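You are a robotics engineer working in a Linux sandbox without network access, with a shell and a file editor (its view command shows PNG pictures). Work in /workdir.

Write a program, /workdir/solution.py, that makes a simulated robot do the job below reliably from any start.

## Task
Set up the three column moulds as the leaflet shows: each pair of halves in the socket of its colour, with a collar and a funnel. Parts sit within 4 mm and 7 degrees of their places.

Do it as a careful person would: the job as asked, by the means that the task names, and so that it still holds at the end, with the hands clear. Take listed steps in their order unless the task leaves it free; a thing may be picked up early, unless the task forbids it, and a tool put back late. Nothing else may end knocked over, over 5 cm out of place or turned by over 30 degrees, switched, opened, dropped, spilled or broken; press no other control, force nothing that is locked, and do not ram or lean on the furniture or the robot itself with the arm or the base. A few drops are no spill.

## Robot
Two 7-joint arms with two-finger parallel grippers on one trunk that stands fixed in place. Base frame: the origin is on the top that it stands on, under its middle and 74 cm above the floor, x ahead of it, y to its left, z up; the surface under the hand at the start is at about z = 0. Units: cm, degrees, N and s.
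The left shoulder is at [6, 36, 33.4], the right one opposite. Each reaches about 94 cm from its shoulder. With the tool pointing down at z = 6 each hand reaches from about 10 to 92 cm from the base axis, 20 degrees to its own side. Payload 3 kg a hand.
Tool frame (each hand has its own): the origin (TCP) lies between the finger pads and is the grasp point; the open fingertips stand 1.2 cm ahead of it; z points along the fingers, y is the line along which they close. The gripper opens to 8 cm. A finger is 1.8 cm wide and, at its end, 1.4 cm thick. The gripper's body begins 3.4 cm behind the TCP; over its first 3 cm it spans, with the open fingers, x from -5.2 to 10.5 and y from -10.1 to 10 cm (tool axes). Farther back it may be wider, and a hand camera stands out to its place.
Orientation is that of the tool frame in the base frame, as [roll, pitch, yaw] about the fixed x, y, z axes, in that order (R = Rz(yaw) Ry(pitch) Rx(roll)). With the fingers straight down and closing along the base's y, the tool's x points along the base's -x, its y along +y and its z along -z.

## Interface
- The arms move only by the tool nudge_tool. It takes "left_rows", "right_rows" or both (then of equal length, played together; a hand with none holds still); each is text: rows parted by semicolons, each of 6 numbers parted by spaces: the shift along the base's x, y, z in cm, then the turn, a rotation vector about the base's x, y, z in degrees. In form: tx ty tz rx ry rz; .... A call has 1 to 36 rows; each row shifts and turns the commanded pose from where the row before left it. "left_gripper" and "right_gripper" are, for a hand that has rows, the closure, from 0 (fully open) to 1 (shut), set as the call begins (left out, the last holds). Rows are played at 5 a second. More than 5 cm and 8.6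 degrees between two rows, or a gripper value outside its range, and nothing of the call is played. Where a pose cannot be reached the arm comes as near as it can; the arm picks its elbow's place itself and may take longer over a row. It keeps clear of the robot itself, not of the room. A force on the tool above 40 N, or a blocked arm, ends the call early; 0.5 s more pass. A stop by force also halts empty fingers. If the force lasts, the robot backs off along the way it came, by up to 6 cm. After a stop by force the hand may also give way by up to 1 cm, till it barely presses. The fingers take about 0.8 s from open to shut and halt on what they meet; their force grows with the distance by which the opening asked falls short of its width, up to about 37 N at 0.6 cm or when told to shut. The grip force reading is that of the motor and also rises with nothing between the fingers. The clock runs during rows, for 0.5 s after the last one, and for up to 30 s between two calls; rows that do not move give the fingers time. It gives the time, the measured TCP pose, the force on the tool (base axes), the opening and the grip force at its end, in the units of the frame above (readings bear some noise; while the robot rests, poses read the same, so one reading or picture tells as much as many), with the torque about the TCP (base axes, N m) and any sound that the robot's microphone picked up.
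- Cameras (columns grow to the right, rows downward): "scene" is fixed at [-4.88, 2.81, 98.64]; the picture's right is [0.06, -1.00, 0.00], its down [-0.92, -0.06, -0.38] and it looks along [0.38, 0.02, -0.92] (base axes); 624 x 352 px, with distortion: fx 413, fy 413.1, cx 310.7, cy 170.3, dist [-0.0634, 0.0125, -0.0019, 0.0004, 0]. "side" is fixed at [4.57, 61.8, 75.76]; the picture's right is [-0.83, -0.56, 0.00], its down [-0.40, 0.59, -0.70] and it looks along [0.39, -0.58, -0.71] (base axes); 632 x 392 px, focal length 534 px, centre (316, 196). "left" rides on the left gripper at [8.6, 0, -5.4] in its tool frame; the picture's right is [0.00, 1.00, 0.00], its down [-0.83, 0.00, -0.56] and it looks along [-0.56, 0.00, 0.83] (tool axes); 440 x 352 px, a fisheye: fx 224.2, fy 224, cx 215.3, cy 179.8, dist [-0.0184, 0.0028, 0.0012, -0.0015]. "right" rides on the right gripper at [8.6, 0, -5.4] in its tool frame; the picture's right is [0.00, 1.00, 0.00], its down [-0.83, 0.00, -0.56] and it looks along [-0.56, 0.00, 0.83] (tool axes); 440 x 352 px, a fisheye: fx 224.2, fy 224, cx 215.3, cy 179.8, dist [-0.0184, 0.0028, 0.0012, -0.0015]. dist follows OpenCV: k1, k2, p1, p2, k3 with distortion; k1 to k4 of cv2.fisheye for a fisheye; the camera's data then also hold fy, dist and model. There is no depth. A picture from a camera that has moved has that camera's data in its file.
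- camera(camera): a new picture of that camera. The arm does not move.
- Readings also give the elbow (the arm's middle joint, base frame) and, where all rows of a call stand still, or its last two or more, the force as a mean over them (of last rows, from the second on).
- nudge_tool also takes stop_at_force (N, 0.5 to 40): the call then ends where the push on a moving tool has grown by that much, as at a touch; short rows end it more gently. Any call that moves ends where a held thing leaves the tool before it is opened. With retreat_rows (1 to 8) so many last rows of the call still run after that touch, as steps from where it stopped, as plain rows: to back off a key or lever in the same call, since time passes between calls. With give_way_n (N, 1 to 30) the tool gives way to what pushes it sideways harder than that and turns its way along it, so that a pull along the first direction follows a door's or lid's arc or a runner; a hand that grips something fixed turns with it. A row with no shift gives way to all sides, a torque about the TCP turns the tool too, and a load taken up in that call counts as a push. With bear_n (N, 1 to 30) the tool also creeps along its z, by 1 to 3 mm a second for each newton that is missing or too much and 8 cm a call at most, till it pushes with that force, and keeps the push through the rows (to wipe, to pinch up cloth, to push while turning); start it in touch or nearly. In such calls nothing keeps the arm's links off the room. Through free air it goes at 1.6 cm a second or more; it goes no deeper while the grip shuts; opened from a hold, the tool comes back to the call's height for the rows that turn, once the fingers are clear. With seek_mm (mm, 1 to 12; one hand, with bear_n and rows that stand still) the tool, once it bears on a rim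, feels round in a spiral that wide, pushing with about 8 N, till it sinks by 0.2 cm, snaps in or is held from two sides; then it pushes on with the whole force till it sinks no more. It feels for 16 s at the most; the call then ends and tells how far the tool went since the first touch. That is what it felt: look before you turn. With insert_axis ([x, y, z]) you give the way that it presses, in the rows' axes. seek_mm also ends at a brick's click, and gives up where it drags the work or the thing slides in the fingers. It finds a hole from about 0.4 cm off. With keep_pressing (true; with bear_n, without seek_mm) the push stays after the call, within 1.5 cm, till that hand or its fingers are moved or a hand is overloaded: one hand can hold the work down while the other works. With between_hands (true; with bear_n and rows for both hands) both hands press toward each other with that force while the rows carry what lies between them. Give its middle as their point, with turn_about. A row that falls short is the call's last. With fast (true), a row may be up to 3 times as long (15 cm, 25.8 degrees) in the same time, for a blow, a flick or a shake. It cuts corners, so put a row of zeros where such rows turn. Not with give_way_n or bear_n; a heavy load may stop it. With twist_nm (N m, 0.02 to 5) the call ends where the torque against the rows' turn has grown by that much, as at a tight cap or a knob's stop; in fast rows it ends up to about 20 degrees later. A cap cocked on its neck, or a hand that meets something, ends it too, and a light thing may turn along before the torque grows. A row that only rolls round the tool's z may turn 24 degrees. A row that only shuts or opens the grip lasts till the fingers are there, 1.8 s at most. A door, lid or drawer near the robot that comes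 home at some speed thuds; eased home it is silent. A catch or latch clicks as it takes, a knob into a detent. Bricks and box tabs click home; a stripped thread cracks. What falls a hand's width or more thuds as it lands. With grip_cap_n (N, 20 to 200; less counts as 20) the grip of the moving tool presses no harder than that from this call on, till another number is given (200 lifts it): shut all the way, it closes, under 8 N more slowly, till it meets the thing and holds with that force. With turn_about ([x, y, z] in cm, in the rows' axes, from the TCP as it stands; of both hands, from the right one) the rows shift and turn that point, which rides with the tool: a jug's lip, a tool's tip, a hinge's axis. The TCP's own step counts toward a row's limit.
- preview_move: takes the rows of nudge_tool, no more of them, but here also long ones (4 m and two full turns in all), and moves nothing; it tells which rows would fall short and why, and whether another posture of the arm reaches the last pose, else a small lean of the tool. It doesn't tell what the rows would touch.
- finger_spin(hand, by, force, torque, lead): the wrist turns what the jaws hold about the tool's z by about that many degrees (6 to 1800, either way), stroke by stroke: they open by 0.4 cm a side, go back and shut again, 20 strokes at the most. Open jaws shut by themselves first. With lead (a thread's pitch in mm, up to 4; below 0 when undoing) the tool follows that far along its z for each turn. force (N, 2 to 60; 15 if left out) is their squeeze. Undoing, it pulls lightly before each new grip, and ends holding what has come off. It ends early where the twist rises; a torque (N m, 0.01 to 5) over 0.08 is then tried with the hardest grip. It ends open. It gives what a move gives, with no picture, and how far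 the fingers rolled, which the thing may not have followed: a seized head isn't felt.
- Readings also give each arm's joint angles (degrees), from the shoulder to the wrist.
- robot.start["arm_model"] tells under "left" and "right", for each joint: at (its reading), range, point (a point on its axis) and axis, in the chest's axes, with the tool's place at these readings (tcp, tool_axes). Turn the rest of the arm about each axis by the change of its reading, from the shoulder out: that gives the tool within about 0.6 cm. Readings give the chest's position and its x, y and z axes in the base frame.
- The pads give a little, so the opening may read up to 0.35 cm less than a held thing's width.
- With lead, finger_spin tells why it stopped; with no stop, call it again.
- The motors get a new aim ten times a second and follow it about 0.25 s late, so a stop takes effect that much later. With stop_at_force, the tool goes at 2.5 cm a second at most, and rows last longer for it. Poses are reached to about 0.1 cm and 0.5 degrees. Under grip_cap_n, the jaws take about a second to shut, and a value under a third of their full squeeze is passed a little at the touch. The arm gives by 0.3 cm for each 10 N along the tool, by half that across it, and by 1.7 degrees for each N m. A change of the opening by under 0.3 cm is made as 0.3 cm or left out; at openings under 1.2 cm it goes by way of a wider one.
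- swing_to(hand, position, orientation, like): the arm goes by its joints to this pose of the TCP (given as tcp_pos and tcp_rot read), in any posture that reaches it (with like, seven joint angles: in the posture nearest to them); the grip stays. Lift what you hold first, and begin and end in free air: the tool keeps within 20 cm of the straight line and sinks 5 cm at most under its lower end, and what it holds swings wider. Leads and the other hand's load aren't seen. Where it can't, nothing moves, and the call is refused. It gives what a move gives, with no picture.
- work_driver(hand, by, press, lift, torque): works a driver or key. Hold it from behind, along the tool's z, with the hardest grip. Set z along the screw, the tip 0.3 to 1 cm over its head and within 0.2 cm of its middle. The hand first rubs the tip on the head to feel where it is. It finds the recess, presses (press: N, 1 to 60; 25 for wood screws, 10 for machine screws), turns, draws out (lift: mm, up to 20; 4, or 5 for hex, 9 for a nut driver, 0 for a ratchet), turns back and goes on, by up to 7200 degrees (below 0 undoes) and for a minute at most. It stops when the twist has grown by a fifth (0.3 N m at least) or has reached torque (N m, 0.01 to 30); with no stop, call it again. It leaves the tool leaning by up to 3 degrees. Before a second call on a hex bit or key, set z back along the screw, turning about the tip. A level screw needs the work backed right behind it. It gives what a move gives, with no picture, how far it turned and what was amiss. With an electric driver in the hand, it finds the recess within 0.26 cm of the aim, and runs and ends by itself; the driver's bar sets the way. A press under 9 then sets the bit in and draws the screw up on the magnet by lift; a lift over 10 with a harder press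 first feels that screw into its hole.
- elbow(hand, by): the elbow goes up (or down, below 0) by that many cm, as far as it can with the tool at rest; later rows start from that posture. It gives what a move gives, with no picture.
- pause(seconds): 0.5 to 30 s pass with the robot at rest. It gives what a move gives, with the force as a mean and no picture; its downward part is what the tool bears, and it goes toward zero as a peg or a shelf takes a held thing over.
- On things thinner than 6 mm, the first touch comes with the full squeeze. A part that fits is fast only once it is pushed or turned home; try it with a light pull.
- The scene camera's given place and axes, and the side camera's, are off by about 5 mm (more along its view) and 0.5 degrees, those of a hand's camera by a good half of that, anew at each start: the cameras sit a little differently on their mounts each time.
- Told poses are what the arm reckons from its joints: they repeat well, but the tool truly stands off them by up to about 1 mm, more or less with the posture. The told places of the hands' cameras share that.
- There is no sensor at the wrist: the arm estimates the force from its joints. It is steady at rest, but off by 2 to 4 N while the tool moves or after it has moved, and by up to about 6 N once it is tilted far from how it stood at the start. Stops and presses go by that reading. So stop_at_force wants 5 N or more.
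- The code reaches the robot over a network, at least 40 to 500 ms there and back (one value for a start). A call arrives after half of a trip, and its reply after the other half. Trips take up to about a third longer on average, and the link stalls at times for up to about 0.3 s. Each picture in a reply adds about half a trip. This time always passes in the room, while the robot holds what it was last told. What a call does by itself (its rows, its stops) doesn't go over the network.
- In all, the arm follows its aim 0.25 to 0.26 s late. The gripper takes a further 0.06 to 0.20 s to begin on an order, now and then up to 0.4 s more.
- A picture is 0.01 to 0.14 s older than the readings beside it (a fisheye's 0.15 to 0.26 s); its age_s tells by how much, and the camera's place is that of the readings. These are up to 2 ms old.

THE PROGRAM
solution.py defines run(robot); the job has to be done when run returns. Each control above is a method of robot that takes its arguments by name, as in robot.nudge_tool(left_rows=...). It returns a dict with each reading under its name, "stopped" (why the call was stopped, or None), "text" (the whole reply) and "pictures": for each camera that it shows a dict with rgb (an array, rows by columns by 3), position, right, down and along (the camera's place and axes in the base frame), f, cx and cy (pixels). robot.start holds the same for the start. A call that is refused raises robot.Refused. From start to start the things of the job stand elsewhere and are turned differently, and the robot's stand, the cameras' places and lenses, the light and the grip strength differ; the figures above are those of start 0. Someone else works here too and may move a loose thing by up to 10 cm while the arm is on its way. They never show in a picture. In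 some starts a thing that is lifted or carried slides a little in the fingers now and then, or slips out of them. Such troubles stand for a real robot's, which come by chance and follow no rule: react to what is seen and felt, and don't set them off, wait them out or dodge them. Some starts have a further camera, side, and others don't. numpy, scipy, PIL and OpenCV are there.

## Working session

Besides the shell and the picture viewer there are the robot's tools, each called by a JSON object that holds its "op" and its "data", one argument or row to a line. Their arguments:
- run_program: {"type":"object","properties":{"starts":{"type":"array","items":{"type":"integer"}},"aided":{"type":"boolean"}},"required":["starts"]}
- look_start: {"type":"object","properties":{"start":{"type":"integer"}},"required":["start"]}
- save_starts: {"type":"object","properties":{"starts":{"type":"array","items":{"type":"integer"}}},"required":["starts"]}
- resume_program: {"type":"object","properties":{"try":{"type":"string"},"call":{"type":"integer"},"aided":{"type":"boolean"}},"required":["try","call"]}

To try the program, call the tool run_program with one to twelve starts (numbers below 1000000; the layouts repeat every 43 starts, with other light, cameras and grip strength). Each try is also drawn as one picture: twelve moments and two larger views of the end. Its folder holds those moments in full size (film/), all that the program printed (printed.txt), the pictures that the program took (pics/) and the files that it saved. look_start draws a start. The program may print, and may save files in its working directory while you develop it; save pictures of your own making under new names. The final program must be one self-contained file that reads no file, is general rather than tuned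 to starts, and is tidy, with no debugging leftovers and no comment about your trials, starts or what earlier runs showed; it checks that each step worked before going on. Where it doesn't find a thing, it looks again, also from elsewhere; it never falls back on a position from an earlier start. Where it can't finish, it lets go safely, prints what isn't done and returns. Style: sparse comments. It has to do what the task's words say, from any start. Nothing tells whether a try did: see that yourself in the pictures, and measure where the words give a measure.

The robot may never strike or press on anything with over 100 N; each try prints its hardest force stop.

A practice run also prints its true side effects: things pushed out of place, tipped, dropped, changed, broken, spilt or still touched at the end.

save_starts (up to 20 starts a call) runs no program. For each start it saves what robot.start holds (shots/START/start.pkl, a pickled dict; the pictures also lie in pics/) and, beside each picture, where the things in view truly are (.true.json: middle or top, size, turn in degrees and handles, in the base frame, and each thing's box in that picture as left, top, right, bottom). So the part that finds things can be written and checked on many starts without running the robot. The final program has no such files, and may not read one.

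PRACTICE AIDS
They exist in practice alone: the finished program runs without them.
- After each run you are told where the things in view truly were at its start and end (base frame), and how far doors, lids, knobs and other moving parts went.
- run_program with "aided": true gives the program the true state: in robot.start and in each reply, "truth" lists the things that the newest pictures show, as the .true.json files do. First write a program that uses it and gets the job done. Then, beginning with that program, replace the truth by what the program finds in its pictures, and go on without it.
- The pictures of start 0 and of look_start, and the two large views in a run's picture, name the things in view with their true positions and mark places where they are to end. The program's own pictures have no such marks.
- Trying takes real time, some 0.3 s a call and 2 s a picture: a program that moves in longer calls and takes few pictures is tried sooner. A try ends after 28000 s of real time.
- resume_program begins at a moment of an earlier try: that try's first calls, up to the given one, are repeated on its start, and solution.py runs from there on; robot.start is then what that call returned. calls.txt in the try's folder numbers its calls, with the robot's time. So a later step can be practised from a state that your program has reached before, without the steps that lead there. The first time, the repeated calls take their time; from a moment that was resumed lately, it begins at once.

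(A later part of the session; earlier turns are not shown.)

```bash
cd /workdir; cat src/i_search.py src/j_world.py
```

```text
# ---------------------------------------------------------------- searching the table

CELL = 0.4
GRID_LOW, GRID_SIZE = np.array([4, -58, 0.2]), (150, 290, 42)
PART_COUNT = {("half", "green"): 2, ("half", "yellow"): 2, ("half", "purple"): 2, ("collar", None): 3, ("funnel", None): 3}
HOLDERS = {"half": ("rack", "stand"), "collar": (), "funnel": ("tray", "half")}
REST_HEIGHTS = {"half": {"table": 5.5, "rack": 6.3, "stand": SEAT_HEIGHT["half"]},
                "collar": {"table": 0.8, "tray": 2.4, "stand": SEAT_HEIGHT["collar"]},
                "funnel": {"table": 2.25, "tray": 2.6, "stand": SEAT_HEIGHT["funnel"]}}


def evidence(views, names):
    """For each material, how surely the views together put it in each cell of the space over the table."""
    cells = (np.indices(GRID_SIZE, np.float32).reshape(3, -1).T * CELL + GRID_LOW).astype(np.float32)
    sums, weights = np.zeros((2, len(names), len(cells)), np.float32)
    for view in views:
        distance = np.linalg.norm(cells - view.camera[:3, 3].astype(np.float32), axis=1)
        near = np.flatnonzero(distance < 58)
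        pixels = view.project(cells[near])
        shown = view.shows(pixels)
        near, (column, row) = near[shown], np.rint(pixels[shown]).astype(int).T
        free = np.ones(view.rgb.shape[:2], np.float32)
        for quad in view.project(view.gripper):
            cv2.fillConvexPoly(free, np.rint(quad).astype(np.int32), 0)
        weight = cv2.erode(free, np.ones((9, 9)))[row, column] * (30 / np.maximum(distance[near], 25)) ** 2
        coloured = np.max([view.likeness[name] for name in COLOURS + ("funnel",)], 0)
        for k, name in enumerate(names):
            own = view.likeness[name]
            sums[k, near] += weight * own[row, column]
            weights[k, near] += weight * (1 - 0.6 * np.maximum(coloured - own, 0))[row, column]
    return dict(zip(names, (sums / (weights + 0.15)) ** 2))


def cell_offsets(points):
    return np.rint(points / CELL).astype(np.int32) @ np.array([GRID_SIZE[1] * GRID_SIZE[2], GRID_SIZE[2], 1], np.int32)


def cell_places(index):
    return np.stack(np.unravel_index(index, GRID_SIZE), -1) * CELL + GRID_LOW


def around(x, y, z):
    return np.vstack([grid((-x, x), np.linspace(-y, y, 7)[1:-1], z), grid(np.linspace(-x, x, 7)[1:-1], (-y, y), z)])


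# Where a fixture shows which material: (material, weight, points).
SIGNS = {
    "stand": [(colour, 1, grid(x + np.array([-1.4, 0, 1.4]), (-3.65, 3.65), 3.3)) for colour, x in SOCKET_X.items()]
             + [("white", 1, grid((-12, -4.25, 4.25, 12), (-4, -2, 0, 2, 4), 3.3)), ("white", -1, around(14.2, 6.2, 3.3))],
    "rack": [("wood", 1, around(6.7, 7.7, 2.6)), ("wood", 0.5, grid((-4, 0, 4), (-2.8, 2.8), 2.6)),
             ("wood", -1, around(8.5, 9.5, 2.6))],
    "tray": [("wood", 1, around(6.8, 9.3, 1.4)), ("wood", 0.5, grid(0, (-7, -3.3, 0, 3.3, 7), 1.4)),
             ("wood", -1, around(8.5, 11, 1.4))],
    "leaflet": [("white", 1, apply(LEAFLET_FACE, grid(np.linspace(-20, 20, 15), 0, (0.9, 6, 12)))),
                ("white", 1, apply(LEAFLET_FACE, grid((-20, 20), 0, np.arange(1, 13, 2)))),
                ("white", -1, apply(LEAFLET_FACE, grid((-22.5, 22.5), 0, np.arange(1, 9, 2)))),
                ("white", -1, grid(np.linspace(-20, 20, 15), -11, 0.2))],
}


def sign_score(thing, views):
    """How well the views show the fixture's materials where they belong."""
    score = 0
    for name, weight, points in SIGNS[thing.kind]:
        pixels = [view.project(apply(thing.T, points)) for view in views]
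        values = [sample(view.likeness[name], at[view.shows(at)]) for view, at in zip(views, pixels)]
        score += weight * np.concatenate(values + [[0]]).mean()
    return score


def find_fixture(kind, found, views, others):
    """The fixture, where it agrees best with the views."""
    anchors = cell_offsets(grid(np.arange(0, GRID_SIZE[0], 2), np.arange(0, GRID_SIZE[1], 2), 0) * CELL)
    turns = spin("z", np.arange(0, 180 if kind in ("rack", "tray") else 360, 4))
    scores = np.zeros((len(turns), len(anchors)), np.float32)
    for name, weight, points in SIGNS[kind]:
        for score, offsets in zip(scores, cell_offsets(apply(turns, points) - (0, 0, GRID_LOW[2]))):
            score += weight * found[name].take(offsets[:, None] + anchors, mode="clip").mean(0)
    places = cell_places(anchors) * (1, 1, 0)
    scores[:, point_gap(places, solids_of(t for t in others if t.kind not in EXTENT)) < 3] = -9
    starts = []
    for turn, anchor in zip(*np.unravel_index(np.argsort(-scores, axis=None)[:300], scores.shape)):
        T = pose(places[anchor]) @ turns[turn]
        if len(starts) < 5 and all(np.dot(apart(T, other), (1, 0.1)) > 3 for other in starts):
            starts.append(T)
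    tried = [Thing(kind, None, T) for T in starts]
    for thing in tried:
        fit(thing, views, others, UPRIGHT, (8, 6, 4, 3, 2))
        thing.score = agreement(thing, views, others)[0]
    return max(tried, key=lambda thing: thing.score + sign_score(thing, views))


def orientations(step, most, rolls):
    """Poses whose z axes lean by up to most degrees, about step apart, each with these rolls."""
    leans = [spin("z", a) @ spin("y", lean) for lean in np.arange(0, most + 1, step)
             for a in np.linspace(0, 360, max(round(360 / step * np.sin(np.radians(lean))), 1), endpoint=False)]
    return (np.array(leans)[:, None] @ spin("z", np.asarray(rolls, float))).reshape(-1, 4, 4)


# The search poses of a part, points in its material (the first is the anchor) and points just outside it.
Probe = namedtuple("Probe", "turns inside outside twins")
PROBES = {
    "half": Probe(orientations(11.25, 90, np.arange(0, 180, 15)),
                  np.vstack([[(0, 0, 0)], grid((-1.7, 1.7), 0, (5.1, -5.1, 2)), grid((-1.7, 1.7), (-0.5, 0.5), (-3, 0, 4.8))]),
                  np.vstack([grid((-2.9, 2.9), 0, (-4, 0, 3, 5)), grid((-1.3, 1.3), (-1.6, 1.6), (-4, 0, 3, 5)),
                             grid((-1.5, 0, 1.5), 0, (-6.3, 6.3))]),
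                  pose(turn=[(0, 0, 0), (0, 0, 180), (180, 0, 0), (0, 180, 0)])),
    "collar": Probe(orientations(15, 90, np.arange(0, 360, 10)),
                    np.vstack([[(0, 1.92, 0.4)], grid((-2.3, 2.3), (-1.9, 1.9), 0.4), [(0, -1.92, 0.4)],
                               around(2.32, 1.92, (-0.4, 0.5))]),
                    np.vstack([around(3.3, 2.9, 0.6), around(2.3, 1.9, 1.8)[::2], around(1, 0.6, 0.8)[::5]]), np.eye(4)[None]),
    "funnel": Probe(orientations(15, 180, [0]),
                    np.vstack([[(0, 0, 0)], ring(circle(2.1, np.r_[0:360:90]), 1.9), [(0, 0, -1.9), (0, 0, -1.2)],
                               ring(circle(2.1, np.r_[45:360:90]), 1.9), ring(circle(1.1, np.r_[0:360:90]), -0.3)]),
                    np.vstack([ring(circle(r, np.r_[0:360:45]), z) for r, z in ((3.1, 1.8), (2.3, -0.8), (1.5, -2), (2, 3))]),
                    np.eye(4)[None]),
}


def likely_poses(kind, found, vague, count):
    """Distinct poses in which a part fills the cells found for its material and leaves those round it empty."""
    turns, inside, outside, twins = PROBES[kind]
    contrast = found - uniform_filter(found.reshape(GRID_SIZE), (15, 15, 1)).ravel()
    anchors = np.flatnonzero(contrast > 0.15)
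    anchors = anchors[np.argsort(-contrast[anchors])[:8000]].astype(np.int32)
    within, without = (cell_offsets(apply(turns, points - inside[0])) for points in (inside, outside))
    filled = np.maximum(found, vague)
    rough = sum(filled.take(offsets[:, None] + anchors, mode="clip") for offsets in within.T[:7])
    rough -= sum(found.take(offsets[:, None] + anchors, mode="clip") for offsets in without.T[::len(outside) // 5])
    turn, anchor = np.nonzero(rough > max(1, np.percentile(rough[::5, ::3], 96) if rough.size else 0))
    anchor = anchors[anchor]
    score = (filled.take(within[turn] + anchor[:, None], mode="clip").mean(1)
             - found.take(without[turn] + anchor[:, None], mode="clip").mean(1) + 0.1 * (turns[turn, 2, 2] > 0.999))
    order = np.argsort(-score)[:60000]
    poses = pose(cell_places(anchor[order])) @ turns[turn[order]] @ pose(-inside[0])
    poses = poses[apply(poses, inside)[..., 2].min(1) > -0.2]
    chosen, nearby = [], np.zeros(len(poses))
    while len(poses) and len(chosen) * len(twins) < count:
        best = poses[0]
        chosen.append(best)
        distance = np.linalg.norm(poses[:, :3, 3] - best[:3, 3], axis=1)
        alike = np.einsum("nij,ij->nj", poses[:, :3, :3], best[:3, :3])
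        alike = alike[:, 2] > 0.85 if kind == "funnel" else np.abs(alike).min(1) > 0.93
        nearby += distance < 2.5
        keep = ~(alike & (distance < 1.1)) & (nearby * len(twins) < 10)
        poses, nearby = poses[keep], nearby[keep]
    return [T @ twin for T in chosen for twin in twins]


def best_views(views, point, count, within=np.inf):
    def distance(view):
        return np.linalg.norm(view.camera[:3, 3] - point)

    shown = [view for view in views if view.shows(view.project(point), 14) and not view.hidden(point[None], [])[0]]
    return sorted((view for view in shown if distance(view) < within), key=distance)[:count]


def overlap(first, second):
    return box_gap(first.solids(), second.solids()) < -0.35 and apart(first.T, second.T)[0] < 8


def cells_in(boxes):
    filled = np.zeros(GRID_SIZE, bool)
    for frame, half in boxes:
        corners = (apply(frame, CORNERS * half) - GRID_LOW) / CELL
        low, high = np.clip([corners.min(0), corners.max(0) + 1], 0, GRID_SIZE).astype(int)
        places = (np.moveaxis(np.indices(high - low), 0, -1) + low) * CELL + GRID_LOW
        filled[tuple(map(slice, low, high))] |= point_gap(places, [(frame, half)]) == 0
    return filled.ravel()


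def best_fit(part, starts, views, others, radii=(4, 3, 2, 1.5), spread=FREE, axes=np.eye(3)):
    """Fits the part from each start and keeps the best; in doubt, the upright or the first."""
    results = []
    firm = [TABLE] + solids_of(t for t in others if t.kind not in (*EXTENT, *HOLDERS[part.kind]))
    for part.T in starts:
        fit(part, views, others, spread, radii, axes)
        score = agreement(part, views, others)[0] - (box_gap(part.solids(), firm) < -0.6)
        results.append((score + 0.05 * (part.T[2, 2] > 0.98) + 0.02 * (not results), score, part.T))
    _, part.score, part.T = max(results, key=lambda result: result[0])


def polish(part, views, others):
    """Tries the part's look-alike poses, and poses a little way off, for a better fit."""
    best_fit(part, part.T @ PROBES[part.kind].twins, views, others)
    nudges = np.vstack([np.eye(3), -np.eye(3)])
    for _ in range(3):
        before = part.score
        starts = [*displaced(part.T, 0.5 * nudges), *displaced(part.T, (0, 0, 0), 14 * nudges)]
        best_fit(part, [part.T] + starts, views, others)
        if part.score < before + 0.02:
            break


def settle(part, views, others, *earlier):
    """Sets the part level on what it stands on, if the views bear that out about as well as its free pose."""
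    levels, results = REST_HEIGHTS[part.kind], [(part.score - 0.12, part.score, part.T)]
    for T in (part.T, *earlier):
        under = [t.kind for t in others if t.kind in levels and point_gap(T[:3, 3] * (1, 1, 0), t.solids()) < 0.05]
        drop = T[2, 3] - levels[(under + ["table"])[0]]
        if lean_of(T) < 11 and abs(drop) < 0.8:
            part.T = raised(levelled(T), -drop)
            fit(part, views, others, RESTING, (6, 4, 2.5, 1.5, 1.5))
            results.append((agreement(part, views, others)[0],) * 2 + (part.T,))
    _, part.score, part.T = max(results, key=lambda result: result[0])


def find_parts(kind, colour, wanted, found, views, others):
    """The likeliest further parts of one sort, the surest first."""
    def apart_from_all(part):
        return not any(overlap(part, other) for other in parts + others if other.kind in EXTENT)

    vague = np.float32(0.4) * cells_in(solids_of(t for t in others if t.kind in HOLDERS[kind]))
    found = found * ~cells_in(solids_of(others) + FEET)
    tried, parts = [], []
    for T in likely_poses(kind, found, vague, 20 * wanted + 30):
        near = best_views(views, T[:3, 3], 4)
        if len(near) > 1:
            tried.append(Thing(kind, colour, T))
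            best_fit(tried[-1], [T], near, others, (4, 3, 2))
    for part in sorted(tried, key=lambda part: -part.score):
        if len(parts) <= wanted and part.score > 0.2 and apart_from_all(part):
            near = best_views(views, part.T[:3, 3], 5)
            polish(part, near, others + parts)
            settle(part, near, others + parts)
            afloat = box_gap(part.solids(), [TABLE] + solids_of(others + parts)) > 0.6
            part.score -= 0.15 * afloat + max(0.75 - presence(part, near, others + parts), 0)
            if apart_from_all(part):
                parts.append(part)
    return sorted(parts, key=lambda part: -part.score)

# ---------------------------------------------------------------- what is known of the table

STEPS = [(kind, colour) for kind in ("half", "collar", "funnel") for colour in COLOURS]
FIXTURES = ("stand", "leaflet", "tray", "rack")
SURE = {"half": 0.42, "collar": 0.56, "funnel": 0.52, **dict.fromkeys(FIXTURES, 0.35)}
WALL = box((62, 90), 90, (0, 150))
UNKNOWN_HEIGHT, HALF_HEIGHT = 27, 12.2


class World:
    def __init__(self):
        self.things, self.held, self.hints, self.overview = [], None, [], []

    def one(self, kind):
        return next((thing for thing in self.things if thing.kind == kind), None)

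    def loose(self):
        return [thing for thing in self.things if thing.kind in EXTENT and not thing.seat]

    def seated(self, kind, colour):
        return [thing for thing in self.things if thing.kind == kind and thing.seat == colour]

    def undone(self):
        return [step for step in STEPS if len(self.seated(*step)) < 1 + (step[0] == "half")]

    def missing(self):
        known = Counter((thing.kind, thing.colour) for thing in self.things + [self.held] if thing)
        return Counter({**{(kind, None): 1 for kind in FIXTURES}, **PART_COUNT}) - known

    def solids(self, *but):
        return [TABLE] + solids_of(thing for thing in self.things if thing not in but)

    def tall(self):
        return self.one("leaflet").solids() if self.one("leaflet") else [WALL]

    def top(self, but=None):
        if not self.one("leaflet"):
            return UNKNOWN_HEIGHT
        tops = [height_range(t.solids())[1] for t in self.things if t is not but and t.kind != "leaflet"]
        return max(tops + [HALF_HEIGHT if self.missing() else STAND_TOP])

    def work_space(self, hand):
        standing = [(t.T, np.array(EXTENT[t.kind])) for t in self.things
                    if t.kind in EXTENT and height_range(t.solids())[1] > 5.5]
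        return Space(hand, PARK, self.tall() + standing, 5)

    def hover(self, tool, part, T):
        """The height to which the tool must rise till the hand and a part that it holds at T clear all else."""
        low, high = height_range(placed(T, SOLIDS[part.kind]))
        lowest = height_range(placed(tool, HAND_BODY + finger_boxes(8)))[0] - 1
        return tool[2, 3] + max(self.top(part) - min(low, lowest), high - lowest) + 2.7

    def judge(self, part):
        """Notes the column, if any, on which the part is in its place."""
        part.seat = None
        for colour in ([part.colour] if part.colour else COLOURS) if self.one("stand") else ():
            distance, angle = apart(np.array(seats(part.kind, colour, self.one("stand"))), part.T)
            if part.kind == "funnel":
                angle = np.degrees(np.arccos(part.T[2, 2].clip(-1, 1)))
            if ((distance < 0.36) & (angle < 5)).any():
                part.seat = colour

    def shift_seated(self, before):
        for part in self.things:
            if part.seat:
                part.T = self.one("stand").T @ np.linalg.solve(before, part.T)

    def follow(self, thing, views):
        """Fits the thing anew; tells whether the views still show it there."""
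        others, before = self.things, thing.T
        if thing.kind in EXTENT:
            best_fit(thing, [before], views, others, (5, 3.5, 2.5, 1.5, 1.5))
            settle(thing, views, others, before)
            if thing.score < SURE[thing.kind] + 0.1:
                kept, thing.T = (thing.score, thing.T), before
                polish(thing, views, others)
                settle(thing, views, others)
                if thing.score < kept[0] + 0.08:
                    thing.score, thing.T = kept
        else:
            fit(thing, views, others, UPRIGHT, (6, 4, 3, 2, 1.5))
            thing.score = agreement(thing, views, others)[0]
        if thing.score < SURE[thing.kind] - 0.1:
            thing.T = before
            if thing.kind in FIXTURES or presence(thing, views, others) < 0.65:
                return False
        if thing.kind == "stand":
            self.shift_seated(before)
        elif thing.kind in EXTENT:
            self.judge(thing)
        return True

    def track(self, part, views):
        """Corrects a seated part's pose a little; tells whether the views, as far as they show it, agree."""
        before = part.T
        fit(part, views, self.things, (0.1, 0.1, 0.01, 0.15, 0.15, 0.3))
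        if agreement(part, views, self.things)[0] < 0.25 or apart(before, part.T)[0] > 0.4:
            part.T = before
        return presence(part, views, self.things) > 0.3

    def covered(self, part):
        above = {"half": "collar", "collar": "funnel"}.get(part.kind)
        return bool(part.seat and self.seated(above, part.seat))

    def displaced_things(self, view):
        """The things that the view ought to show well, and does not show where they were."""
        def gone(thing):
            if thing.kind in EXTENT:
                return not self.covered(thing) and presence(thing, [view], self.things) < 0.2
            copy, others = Thing(thing.kind, None, thing.T), [other for other in self.things if other is not thing]
            fit(copy, [view], others, (0.1, 0.1, 0.05, 0.5, 0.5, 1))
            score, count = agreement(copy, [view], others)
            return count > 45 and score < 0.15

        return [t for t in self.things if np.linalg.norm(t.T[:3, 3] - view.camera[:3, 3]) < 36 and gone(t)]

    def review(self, views, fixtures):
        """Drops the fixtures, or else the parts, that the views do not bear out."""
        for thing in [t for t in self.things[::-1] if (t.kind in FIXTURES) == fixtures]:
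            near = best_views(views, thing.T[:3, 3], 5, 48)
            if len(near) > 1 and not self.covered(thing) and agreement(thing, near, self.things)[1] > 60:
                steady = thing.seat and self.track(thing, near) and agreement(thing, near, self.things)[0] > SURE[thing.kind]
                if not steady and not self.follow(thing, near):
                    self.things.remove(thing)

    def find_fixtures(self, views, kinds):
        kinds = [kind for kind in kinds if not self.one(kind)]
        found = evidence(views, COLOURS + ("white", "wood")) if kinds else None
        for kind in kinds:
            fixture = find_fixture(kind, found, views, self.things)
            if fixture.score > SURE[kind]:
                self.things.append(fixture)

    def update(self, views):
        """Checks what is known against the views, and searches them for what is missing."""
        stand = self.one("stand")
        self.review(views, True)
        self.find_fixtures(views, FIXTURES)
        if stand and self.one("stand") not in (stand, None):
            self.shift_seated(stand.T)
        self.review(views, False)
        self.hints = []
        sorts = {sort: count for sort, count in self.missing().items() if sort[0] in EXTENT}
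        materials = [colour or {"collar": "dark"}.get(kind, kind) for kind, colour in sorts]
        found = evidence(views, materials) if sorts else None
        for ((kind, colour), count), material in zip(sorts.items(), materials):
            for part in find_parts(kind, colour, count, found[material], views, self.things)[:count]:
                if part.score > SURE[kind]:
                    self.judge(part)
                    self.things.append(part)
                else:
                    self.hints.append(part.T[:2, 3])

    def free_spots(self, near):
        """Places on the bare table with room round them, the handiest first."""
        spots = grid(np.arange(16, 45, 2), np.arange(-46, 47, 2), 0)
        room = point_gap(spots, solids_of(self.things) + FEET)
        cost = np.linalg.norm(spots - near * (1, 1, 0), axis=1) / 12 + np.maximum(11 - room, 0) / 1.5
        cost += np.linalg.norm(spots - (30, 0, 0), axis=1) / 12
        patch, chosen = grid(np.arange(-4, 5), np.arange(-4, 5), 0), []
        for spot in spots[[i for i in np.argsort(cost) if room[i] > 4]]:
            if len(chosen) < 6 and all(np.linalg.norm(spot - other) > 7 for other in chosen):
                views = best_views(self.overview, spot, 5)
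                if any(sample(v.likeness["table"], v.project(spot + patch)).mean() > 0.93 for v in views):
                    chosen.append(spot)
        return chosen
```

```bash
cd /workdir; cat src/k_plan.py
```

```text
# ---------------------------------------------------------------- planning

# seat: the column that the part goes to, or None where it is only set aside.
Goal = namedtuple("Goal", "cost T seat")
Pick = namedtuple("Pick", "hand part grasp")
# The ways in which a part can be set on the table, with their costs.
RESTS = {"half": [(0, pose((0, 0, 5.5))), (22, pose((0, 0, 0.9), (90, 0, 0))), (22, pose((0, 0, 0.9), (-90, 0, 0)))],
         "collar": [(0, pose((0, 0, 0.8))), (0, pose((0, 0, 0.8), (180, 0, 0)))],
         "funnel": [(0, pose((0, 0, 2.25)))]
                   + [(cost, pose((0, 0, z), (lean, 0, 0)) @ spin("z", a))
                      for cost, z, lean in ((8, 1.85, 64), (14, 2.4, 88)) for a in range(0, 360, 30)]}


def tilt_cost(down):
    """For a tool whose z axis points down by this much."""
    lean = np.degrees(np.arccos(np.clip(down, -1, 1)))
    return np.where(lean < 56, (lean / 20) ** 2, np.inf)


def free_pinches(part):
    """Grasps, fit only for setting it aside, where the pads meet the part squarely as it lies."""
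    shape = MESHES[part.kind, part.colour]
    points = apply(part.T, np.vstack([shape.skin, shape.edges.points]))
    level = min(part.T.T[:2], key=lambda axis: abs(axis[2]))
    closings = np.degrees(np.arctan2(level[1], level[0])) + np.arange(0, 180, 15)
    for closing, lean in itertools.product(closings, (0, 20, -20, 35, -35)):
        tools = pinch(part.T[:3, 3], closing, lean)
        across = spin("z", closing + 90)[:3, 0]
        lowest = max(points[:, 2].min(), 0) + tip_depth(lean) + 0.25
        places = [part.T[:3, 3] * (1, 1, 0) + across * a + (0, 0, z)
                  for a in np.arange(-2, 2.1, 0.5) for z in np.arange(lowest, points[:, 2].max() + 1, 0.6)[-5:]]
        x, y, z = np.moveaxis((points - np.array(places).reshape(-1, 1, 3)) @ tools[0, :3, :3], -1, 0)
        pad, finger = (abs(x) < 0.65) & (abs(z - 0.2) < 0.75), (abs(x) < 0.95) & (z < 1.25)
        (high, low), (most, least) = ((np.where(on, y, -9).max(1), np.where(on, y, 9).min(1)) for on in (pad, finger))
        for i in np.flatnonzero((most - high < 0.1) & (low - least < 0.1) & (abs(high - low - 3.5) < 2)):
            width, middle = most[i] - least[i], places[i] + tools[0, :3, 1] * (most[i] + least[i]) / 2
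            for tool in displaced(tools, middle - part.T[:3, 3]):
                yield Grasp(10 + abs(lean) / 12, np.linalg.solve(part.T, tool), width, width + 0.9, False)


def clear_of(part, T, tool):
    """The tool pose, drawn back square to its closing line till the fingertips are a little above a part at T."""
    height = max(mesh_heights(part, T)[1] - height_range(placed(tool, finger_boxes(5)[::3]))[0] + 1, 0.5)
    back = (0, 0, 1) - tool[:3, 1] * tool[2, 1]
    return displaced(tool, back * height / back[2])


def clearance_cost(part, T, grasp, solids):
    """How tight it is for the hand to come down to a part at T, and to shut and open there."""
    tool = T @ grasp.tool
    if point_gap(apply(T, MESHES[part.kind, part.colour].edges.points), placed(tool, HAND_BODY)).min() < 0.4:
        return np.inf
    clear = clear_of(part, T, tool)
    way = [tool, *line(tool, clear, 1), *(raised(clear, height) for height in (2, 5, 9))]
    fingers, gaps = finger_boxes(grasp.opening) + finger_boxes(grasp.width - 0.3)[::3], []
    for boxes, least in ((fingers, 0.08), (HAND_BODY, 0.45)):
        gaps.append(box_gap([b for at in way for b in placed(at, boxes)], solids) - least)
        if gaps[-1] < 0:
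            return np.inf
    return 5 * max(0.4 - gaps[0], 0) + 3 * max(1.2 - gaps[1], 0)


def way_down(world, pick, T):
    """The tool poses by which the hand comes down from free air to a part at T."""
    tool = T @ pick.grasp.tool
    clear = clear_of(pick.part, T, tool)
    return np.array([raised(clear, max(world.hover(tool, pick.part, T) - clear[2, 3], 0.5)), clear, tool])


def cheapest(candidates):
    """Yields (cost, item) from the cheapest on. A candidate is (cost, item, further costs worked out on demand)."""
    queue = [(cost, index, item, more) for index, (cost, item, more) in enumerate(candidates) if np.isfinite(cost)]
    heapq.heapify(queue)
    while queue:
        cost, index, item, more = heapq.heappop(queue)
        extra = next(more, None)
        if extra is None:
            yield cost, item
        elif np.isfinite(extra):
            heapq.heappush(queue, (cost + extra, index, item, more))


class Planner:
    """Chooses the hand, the part, the grasp and the goal of one carry. shunned: (hand, tool pose) of failed tries."""

    def __init__(self, world, body, shunned):
        self.world, self.shunned, self.known = world, shunned, {}
        self.joints = {hand: body.joints(hand) for hand in HANDS}
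        self.spaces = {hand: world.work_space(hand) for hand in HANDS}

    def remembered(self, function, *arguments):
        key = (function.__name__,) + tuple(np.round(a, 2).tobytes() if isinstance(a, np.ndarray) else id(a)
                                           for a in arguments)
            self.known[key] = function(*arguments)

    def room(self, part, grasp, T):
        return clearance_cost(part, T, grasp, self.world.solids(part))

    def reach(self, hand, way):
        failures = sum(h == hand and np.dot(apart(T, way[-1]), (1, 0.1)) < 2 for h, T in self.shunned)
        return self.spaces[hand].entry(way, self.joints[hand])[0] + 5 * failures - 1.5

    def costs_at(self, pick, T):
        hand, part, grasp = pick
        yield self.remembered(self.room, part, grasp, T)
        yield self.remembered(self.reach, hand, way_down(self.world, pick, T))

    def costs_to(self, pick, goal):
        yield from self.costs_at(pick, goal.T)
        if not goal.seat:
            yield self.remembered(self.onward, pick.part, goal.T)

    def final_picks(self, part):
        """(cost, pick) for the grasps that are fit to seat the part; those known to reach its seat cost least."""
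        def costs(pick):
            yield (self.goal_for(pick, goals) or [np.inf])[0]

        columns = [part.colour] if part.colour else [colour for kind, colour in self.world.undone() if kind == part.kind]
        goals = self.seat_goals(part.kind, columns[0]) if columns else []
        picks = [Pick(hand, part, grasp) for hand in HANDS for grasp in GRASPS[part.kind] if grasp.fits]
        best = list(itertools.islice(cheapest((pick.grasp.cost, pick, costs(pick)) for pick in picks), 24))
        return ([(min(cost - best[0][0], 12), pick) for cost, pick in best]
                + [(36 + tilt_cost(abs(pick.grasp.tool[2, 2])) / 2, pick) for pick in picks])

    def onward(self, part, T):
        """How awkward it is to take the part up again from T, to seat it or at least to set it upright."""
        if T[2, 2] < 0.2 and part.kind == "funnel":
            return 0
        picks = [(cost + tilt_cost(-T[2] @ pick.grasp.tool[:, 2]), pick, self.costs_at(pick, T))
                 for cost, pick in self.remembered(self.final_picks, part)]
        found = cheapest(sorted(picks, key=lambda entry: entry[0])[:40])
        return np.clip(next(found, [np.inf])[0] / 2 - 3, 0, 35)

    def goal_for(self, pick, goals):
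        """(cost, goal) of the best of the goals for this grasp, or None."""
        goals = [goal for goal in goals if pick.grasp.fits or not goal.seat]
        poses = np.array([goal.T for goal in goals]).reshape(-1, 4, 4)
        costs = tilt_cost(-poses[:, 2] @ pick.grasp.tool[:, 2]) + apart(pick.part.T, poses)[1] / 180 if goals else ()
        found = cheapest((goal.cost + cost, goal, self.costs_to(pick, goal)) for goal, cost in zip(goals, costs))
        return next(found, None)

    def pick_for(self, parts, goals):
        """(cost, pick) of the best way to take one of the parts so that it can go to one of the goals, or None."""
        if not goals:
            return None
        ups, costs = np.array([goal.T[2] for goal in goals]), np.array([goal.cost for goal in goals])
        picks, plans = [], []
        for part in parts:
            grasps = GRASPS[part.kind]
            for grasp in [g for g in grasps if g.fits] if goals[0].seat else grasps + list(free_pinches(part)):
                ahead = (costs + tilt_cost(-ups @ grasp.tool[:, 2])).min()
                cost = grasp.cost + tilt_cost(-part.T[2] @ grasp.tool[:, 2]) + ahead
                for pick in (Pick(hand, part, grasp) for hand in HANDS):
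                    parked = travel(self.joints[pick.hand], PARK) < 10
                    picks.append((cost + 1.5 * parked, (pick, ahead), self.costs_at(pick, part.T)))
        for cost, (pick, ahead) in itertools.islice(cheapest(picks), 400 if goals[0].seat else 80):
            if len(plans) > 11 or any(total < cost + 0.5 for total, _ in plans):
                break
            best = self.goal_for(pick, goals)
            plans += [(cost - ahead + best[0], pick)] if best else []
        return min(plans, key=lambda plan: plan[0], default=None)

    def seat_goals(self, kind, colour):
        taken, stand = [part.T for part in self.world.seated(kind, colour)], self.world.one("stand")
        return [Goal(0, T, colour) for T in (seats(kind, colour, stand) if stand else ())
                if all(apart(T, other)[0] > 0.9 for other in taken)]

    def rest_goals(self, part, T):
        """Places on the table for the part, in its own ways of resting or else turned as it lay at T."""
        others, goals = solids_of(t for t in self.world.things if t is not part), []
        as_it_lay = displaced(T, (*-T[:2, 3], -mesh_heights(part, T)[0]))
        rests = RESTS[part.kind] + [(26, as_it_lay)]
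        for rank, spot in enumerate(self.world.free_spots(part.T[:3, 3])):
            for turned in pose(spot, np.outer(np.arange(0, 360, 30), (0, 0, 1))):
                for cost, T in rests:
                    if point_gap(apply(turned @ T, CORNERS * EXTENT[part.kind]), others).min() > 2:
                        goals.append(Goal(cost + rank / 2, turned @ T, None))
        return goals
```

```bash
cd /workdir; cat src/l_job.py
```

```text
# ---------------------------------------------------------------- the job

MIDDLE, FAR_SIDE = (32, 0), {"left": (30, -28), "right": (30, 30)}
# How far a part travels from the rim of its seat till it is home.
DEPTH = {"half": 2.2, "collar": 1.8, "funnel": 1.25}
# How far a part may shift and turn in the fingers, in a grasp that is fit for seating it and in one that is not.
IN_HAND = {True: (0.5, 0.06, 0.5, 0.6, 8, 0.6), False: (0.5, 0.2, 0.5, 8, 8, 8)}
PROBE_OFFSETS = ((0, 0), (0, 0), (0, 0.12), (0, -0.12), (0.12, 0), (-0.12, 0))
ROUNDS_PER_STEP = 24


def other_hand(hand):
    return HANDS[hand == "left"]


class Job:
    def __init__(self, robot):
        self.body, self.world, self.eyes = Body(robot), World(), {}
        self.hand, self.retreat = "left", None
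        self.load = self.origin = None
        self.shunned, self.doubted, self.jams = [], [], 0

    # ---- getting about

    def swing(self, hand, q):
        self.hand, self.retreat = hand, None
        for arm, goal in ((other_hand(hand), PARK), (hand, q)):
            if travel(self.body.joints(arm), goal) > (0.5 if arm == hand else 10):
                space = Space(arm, self.body.joints(other_hand(arm)), self.world.tall(), self.world.top())
                carried = self.load and self.load.hand == arm
                self.body.swing(arm, goal, space, self.load_corners() if carried else ())

    def load_corners(self):
        return apply(np.linalg.inv(self.load.grasp.tool), CORNERS * EXTENT[self.load.part.kind])

    def go_over(self, pick, T):
        """Brings the hand above the pose from which it takes or sets down a part at T."""
        way = way_down(self.world, pick, T)
        q = self.world.work_space(pick.hand).entry(way, self.body.joints(pick.hand))[1]
        self.shunned.append((pick.hand, way[-1]))
        if q is None:
            raise Setback(f"the {pick.part} is out of reach")
        self.swing(pick.hand, q)
        self.retreat = way[0]

    def rise(self):
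        if self.retreat is not None:
            retreat, self.retreat = self.retreat, None
            tool = self.body.tool(self.hand)
            height = max(retreat[2, 3] - tool[2, 3], 0)
            self.body.move(self.hand, raised(tool, height))

    # ---- looking

    def look(self):
        picture, tool = self.body.picture(self.hand), self.body.tool(self.hand)
        eye = self.eyes.setdefault(self.hand, Eye(picture, tool))
        if self.load:
            self.load.part.T = tool @ np.linalg.inv(self.load.grasp.tool)
        return View(picture, eye, tool, self.body.opening(self.hand))

    def scan(self, hand, point, height, yaws=(60, 180, 300)):
        """Views of a place from several sides."""
        space, todo, views = Space(hand, PARK, self.world.tall(), self.world.top()), [], []
        height = max(height, self.world.top() + 5 + 10 * bool(self.load))
        for yaw in yaws:
            for turn in (0, 20, -20, 40, -40):
                T = pose((*point, height), (0, 0, yaw + turn)) @ DOWN @ pose((3, 0, 0))
                cost, q = space.entry([T], self.body.joints(hand))
                if cost < 12 and space.gaps(q[None], ())[0, 1] > 2:
                    todo.append(T)
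                    break
        while todo:
            choices = [space.entry([T], self.body.joints(hand))[1] for T in todo]
            nearest = int(np.argmin(travel(self.body.joints(hand), np.array(choices))))
            del todo[nearest]
            self.swing(hand, choices[nearest])
            if not self.load and self.body.opening(hand) < 7.5:
                self.body.grip(hand, 8)
            views.append(self.look())
            if self.load:
                self.check_grip()
                views[-1].cover(self.load.part)
        return views

    def first_look(self):
        """Finds the stand, calibrates each hand's camera on it, and then finds all else."""
        world, everything = self.world, []
        for hand in HANDS:
            tool = self.body.tool(hand)
            if hand not in self.eyes:
                self.body.play(hand, self.body.rows(hand, [raised(tool, max(42 - tool[2, 3], 0))], 2.5))
        world.things = []
        for hand in HANDS:
            views = self.scan(hand, MIDDLE, 32)
            for point in (FAR_SIDE[hand], (20, 14), (20, -14), FAR_SIDE[other_hand(hand)]):
                views += self.scan(hand, point, 32)
                world.find_fixtures(views, ("stand", "leaflet"))
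                if world.one("stand") and world.one("leaflet"):
                    break
            else:
                raise Setback("the stand or the leaflet is not to be seen")
            stand = world.one("stand")
            yaw = np.degrees(np.arctan2(stand.T[1, 0], stand.T[0, 0]))
            close = self.scan(hand, stand.T[:2, 3], 17, (yaw + 90, yaw - 90))
            chosen = close + best_views(views, stand.T[:3, 3], 4)
            if calibrate(self.eyes[hand], stand, chosen, world.things, self.body.rng) < 0.6:
                raise Setback("the stand is not where it was seen")
            everything += views + close
        world.overview = everything
        world.update(everything)
        self.survey(None, everything)

    def stations(self, point):
        if point is not None:
            yield (np.clip(point[0], 20, 40), np.clip(point[1], -42, 42)), 30
        for place in (MIDDLE, *FAR_SIDE.values(), (20, 18), (20, -18), (38, 40), (38, -40)):
            for hint in self.world.hints[:2]:
                yield hint, 20
            yield place, 32

    def survey(self, point, views=()):
        """Looks over the place, if one is given, and then elsewhere till every thing is accounted for."""
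        views, visited = list(views), []
        for place, height in self.stations(point):
            if views and not self.world.missing():
                return
            if all(np.linalg.norm(np.r_[place, height] - done) > 4 for done in visited):
                visited.append(np.r_[place, height])
                fresh = self.scan(self.hand, place, height)
                if len(fresh) < 2 and not self.load:
                    fresh += self.scan(other_hand(self.hand), place, height)
                views += fresh
                if fresh:
                    self.world.update(views)

    def check_surroundings(self, view):
        gone = [thing for thing in self.world.displaced_things(view) if thing not in self.doubted]
        self.doubted += gone
        if gone:
            raise Setback(f"the {gone[0]} is not where it was")

    # ---- picking up

    def holds(self, pick):
        return abs(self.body.opening(pick.hand) - pick.grasp.width) < min(0.75, 0.6 * pick.grasp.width)

    def check_grip(self):
        if not self.holds(self.load):
            raise Setback(f"the {self.load.part} has left the fingers")

    def pick_up(self, pick):
        hand, part, grasp = pick
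        planned, views = part.T, []
        self.go_over(pick, planned)
        self.body.grip(hand, grasp.opening)
        for near in (False, True):
            if near:
                low = clear_of(part, part.T, part.T @ grasp.tool)
                self.body.move(hand, raised(low, self.retreat[2, 3] - low[2, 3]), low)
            views.append(self.look())
            self.check_surroundings(views[-1])
            if not self.world.follow(part, views) or presence(part, views[-1:], self.world.things) < 0.45:
                raise Setback(f"the {part} is not where it was")
            tight = np.isinf(clearance_cost(part, part.T, grasp, self.world.solids(part)))
            if part.seat or tight or np.dot(apart(planned, part.T), (1, 0.1)) > 3:
                return self.rise()
        tool = part.T @ grasp.tool
        self.body.move(hand, clear_of(part, part.T, tool))
        self.body.feel(hand, tool, step=0.4, force=8)
        if not self.body.arrived(hand, tool, 0.35):
            raise Setback(f"the fingers did not get round the {part}")
        self.body.grip(hand, 0)
        if not self.holds(pick):
            self.body.grip(hand, grasp.opening)
            raise Setback(f"the fingers did not shut on the {part}")
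        self.shunned.pop()
        self.world.things.remove(part)
        self.load, self.origin, self.world.held, self.jams = pick, part.T, part, 0
        self.body.move(hand, raised(self.body.tool(hand), 2.5), step=1)
        self.rise()

    # ---- putting down

    def look_at_load(self, needed=True):
        """A view, from which the held part's pose in the fingers is measured anew."""
        view = self.look()
        self.check_grip()
        _, part, grasp = self.load
        slides = [raised(view.tool, -down) @ spin("y", swung) @ np.linalg.inv(grasp.tool)
                  for down in (0, 0.4, 0.8, 1.3, 2, -0.4) for swung in (0, 9, -9)]
        best_fit(part, slides, [view], self.world.things, (8, 6, 4, 3, 2, 1.5), IN_HAND[grasp.fits], view.tool[:3, :3])
        if part.score < 0.3:
            part.T = slides[0]
            if needed:
                self.jams += 1
                raise Setback(f"the {part} cannot be made out in the fingers")
        self.load = self.load._replace(grasp=grasp._replace(tool=np.linalg.solve(part.T, view.tool)))
        view.cover(part)
        return view

    def aim(self, goal, views):
        """The poses in which the held part enters its seat and ends in it, by the latest views."""
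        world, part, stand = self.world, self.load.part, self.world.one("stand")
        halves = world.seated("half", goal.seat)
        if not world.follow(stand, views) or not all(world.track(half, views) for half in halves):
            raise Setback(f"the {goal.seat} socket is not as it was")
        T = min(seats(part.kind, goal.seat, stand), key=lambda T: np.dot(apart(T, goal.T), (1, 0.1)))
        if part.kind != "half":
            necks = [apply(half.T, np.array([[0, -0.9, 4.6]]))[0] for half in halves]
            twist = np.mean([np.arcsin(np.cross(stand.T[:3, 0], h.T[:3, 0])[2] * np.sign(stand.T[:3, 0] @ h.T[:3, 0]))
                             for h in halves])
            T = displaced(T, (np.mean(necks, 0) - T[:3, 3]) * (1, 1, 0), (0, 0, np.degrees(twist)))
            return T, T
        entry = T @ pose((0, 0.08, 0))
        if not halves:
            return entry, entry
        x, y, _ = np.linalg.solve(T, halves[0].T)[:3, 3]
        return entry, T @ pose((np.clip(x, -0.15, 0.15), np.clip(y + 1.78, -0.2, 0.08), 0))

    def seat_load(self, goal):
        hand, part, _ = self.load
        depth, stand = DEPTH[part.kind], self.world.one("stand")
        views = [self.look_at_load()]
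        self.check_surroundings(views[0])
        entry, _ = self.aim(goal, views)
        beside = pose(entry[:3, 1] * 0.5 * bool(part.kind == "half" and self.world.seated("half", goal.seat)))
        low = beside @ raised(entry, depth + 2.5) @ self.load.grasp.tool
        self.body.move(hand, raised(low, max(self.body.tool(hand)[2, 3] - low[2, 3], 0)), step=1.5)
        self.body.feel(hand, low, step=0.5, force=10)
        for offset in PROBE_OFFSETS:
            for height in (depth + 0.6, None):
                views = views[:1] + [self.look_at_load(needed=False)]
                entry, end = (pose(stand.T[:3, :2] @ offset) @ T @ self.load.grasp.tool for T in self.aim(goal, views))
                if height:
                    self.body.feel(hand, raised(entry, height), step=0.4, force=8)
            self.body.feel(hand, raised(entry, depth + 0.4), raised(entry, 0.9), raised(end, 0.5), raised(end, -0.6))
            self.check_grip()
            if self.body.tool(hand)[2, 3] < end[2, 3] + 0.35:
                return
            self.body.move(hand, raised(entry, depth + 1.2), step=0.6)
        self.jams += 2
        raise Setback(f"the {part} does not go into its place")

    def lower_load(self, goal):
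        self.check_surroundings(self.look_at_load())
        tool = goal.T @ self.load.grasp.tool
        self.body.move(self.hand, raised(tool, self.body.tool(self.hand)[2, 3] - tool[2, 3]), raised(tool, 2))
        self.body.feel(self.hand, raised(tool, -0.8))
        self.check_grip()
        if self.body.tool(self.hand)[2, 3] > tool[2, 3] + 0.8:
            raise Setback(f"there is something under the {self.load.part}")

    def release(self):
        hand, part, grasp = self.load
        part.T = self.body.tool(hand) @ np.linalg.inv(grasp.tool)
        self.body.grip(hand, grasp.opening)
        self.world.things.append(part)
        self.load = self.world.held = None
        self.body.move(hand, clear_of(part, part.T, self.body.tool(hand)), step=1)

    def put_down(self, goal):
        part = self.load.part
        self.go_over(self.load, goal.T)
        (self.seat_load if goal.seat else self.lower_load)(goal)
        self.shunned.pop()
        self.release()
        part.seat = goal.seat
        views = [self.look()]
        self.rise()
        views.append(self.look())
        if goal.seat:
            self.world.follow(self.world.one("stand"), views)
        if not self.world.follow(part, views) or part.seat != goal.seat:
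            raise Setback(f"the {part} did not stay where it was put")

    # ---- deciding

    def in_the_way(self, colour):
        column = box(2.5, 2.1, (SOCKET_FLOOR, 18), self.world.one("stand").T @ pose((SOCKET_X[colour], 0, 0)))
        return [part for part in self.world.loose() if box_gap(part.solids(), [column]) < -0.1]

    def choose_pick(self, kind, colour):
        world, planner = self.world, Planner(self.world, self.body, self.shunned)
        parts = [part for part in world.loose() if part.kind == kind and part.colour in (None, colour)]
        blocking = self.in_the_way(colour)
        if not parts or not world.one("stand"):
            raise Setback(f"no {kind} is to be seen for the {colour} column")
        if len(blocking) < 2 and all(part in parts for part in blocking):
            # Of two halves the more awkward goes first, while an empty socket leaves the fingers more room.
            choices = [[part] for part in blocking or parts] if kind == "half" else [blocking or parts]
            plans = [plan for choice in choices if (plan := planner.pick_for(choice, planner.seat_goals(kind, colour)))]
            if plans:
                return max(plans, key=lambda plan: plan[0])[1]
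        neighbours = sorted(world.loose(), key=lambda other: min(apart(other.T, part.T)[0] for part in parts))
        for part in blocking + neighbours[:len(parts) + 3]:
            if plan := planner.pick_for([part], planner.rest_goals(part, part.T)):
                return plan[1]
        raise Setback(f"there is no way to take a {kind} for the {colour} column")

    def choose_goal(self, step):
        """The held part's seat if it can go there, or else a place on the table."""
        part, planner = self.load.part, Planner(self.world, self.body, self.shunned)
        best = None
        if step and self.jams < 2 and part.kind == step[0] and part.colour in (None, step[1]):
            if self.world.one("stand") and not self.in_the_way(step[1]):
                best = planner.goal_for(self.load, planner.seat_goals(*step))
        best = best or planner.goal_for(self.load, planner.rest_goals(part, self.origin))
        if not best:
            raise Setback(f"there is nowhere to put the {part}")
        return best[1]

    def recover(self):
        point = self.body.tool(self.hand)[:2, 3]
        if self.load and not self.holds(self.load):
            self.load.part.T = self.origin
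            self.world.things.append(self.load.part)
            self.load = self.world.held = None
        self.rise()
        if self.world.overview:
            self.survey(point)

    def inspect(self):
        stand = self.world.one("stand")
        self.world.update(self.scan(self.hand, stand.T[:2, 3], 24))

    def work(self):
        rounds, troubled, inspected = Counter(), False, False
        while self.world.undone() or not inspected:
            step = (self.world.undone() + [None])[0]
            rounds[step] += 1
            if rounds[step] > ROUNDS_PER_STEP:
                return
            try:
                if troubled:
                    self.recover()
                elif not self.world.overview:
                    self.first_look()
                elif self.load:
                    self.look_at_load()
                    self.put_down(self.choose_goal(step))
                elif step:
                    self.pick_up(self.choose_pick(*step))
                else:
                    self.inspect()
                troubled, inspected = False, not (step or troubled)
            except Setback as setback:
                print(f"Setback: {setback}")
                troubled = True

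    def let_go(self):
        """Sets down what is still held: on a free place if that works, else on what lies under it."""
        try:
            self.rise()
            if self.load and self.holds(self.load):
                self.put_down(self.choose_goal(None))
        except Setback as setback:
            print(f"Setback: {setback}")
            if self.load and self.holds(self.load):
                self.retreat = self.body.tool(self.hand)
                self.body.feel(self.hand, raised(self.retreat, -self.retreat[2, 3]), step=0.4)
                self.release()

    def finish(self):
        try:
            self.let_go()
            self.rise()
            self.swing(self.hand, PARK)
        except Setback as setback:
            print(f"Setback: {setback}")
        for kind, colour in self.world.undone():
            print(f"Not done: the {colour} column's {'halves' if kind == 'half' else kind}")
        if not self.world.undone():
            print("All three moulds are set up.")


def run(robot):
    job = Job(robot)
    try:
        job.work()
    finally:
        job.finish()
```

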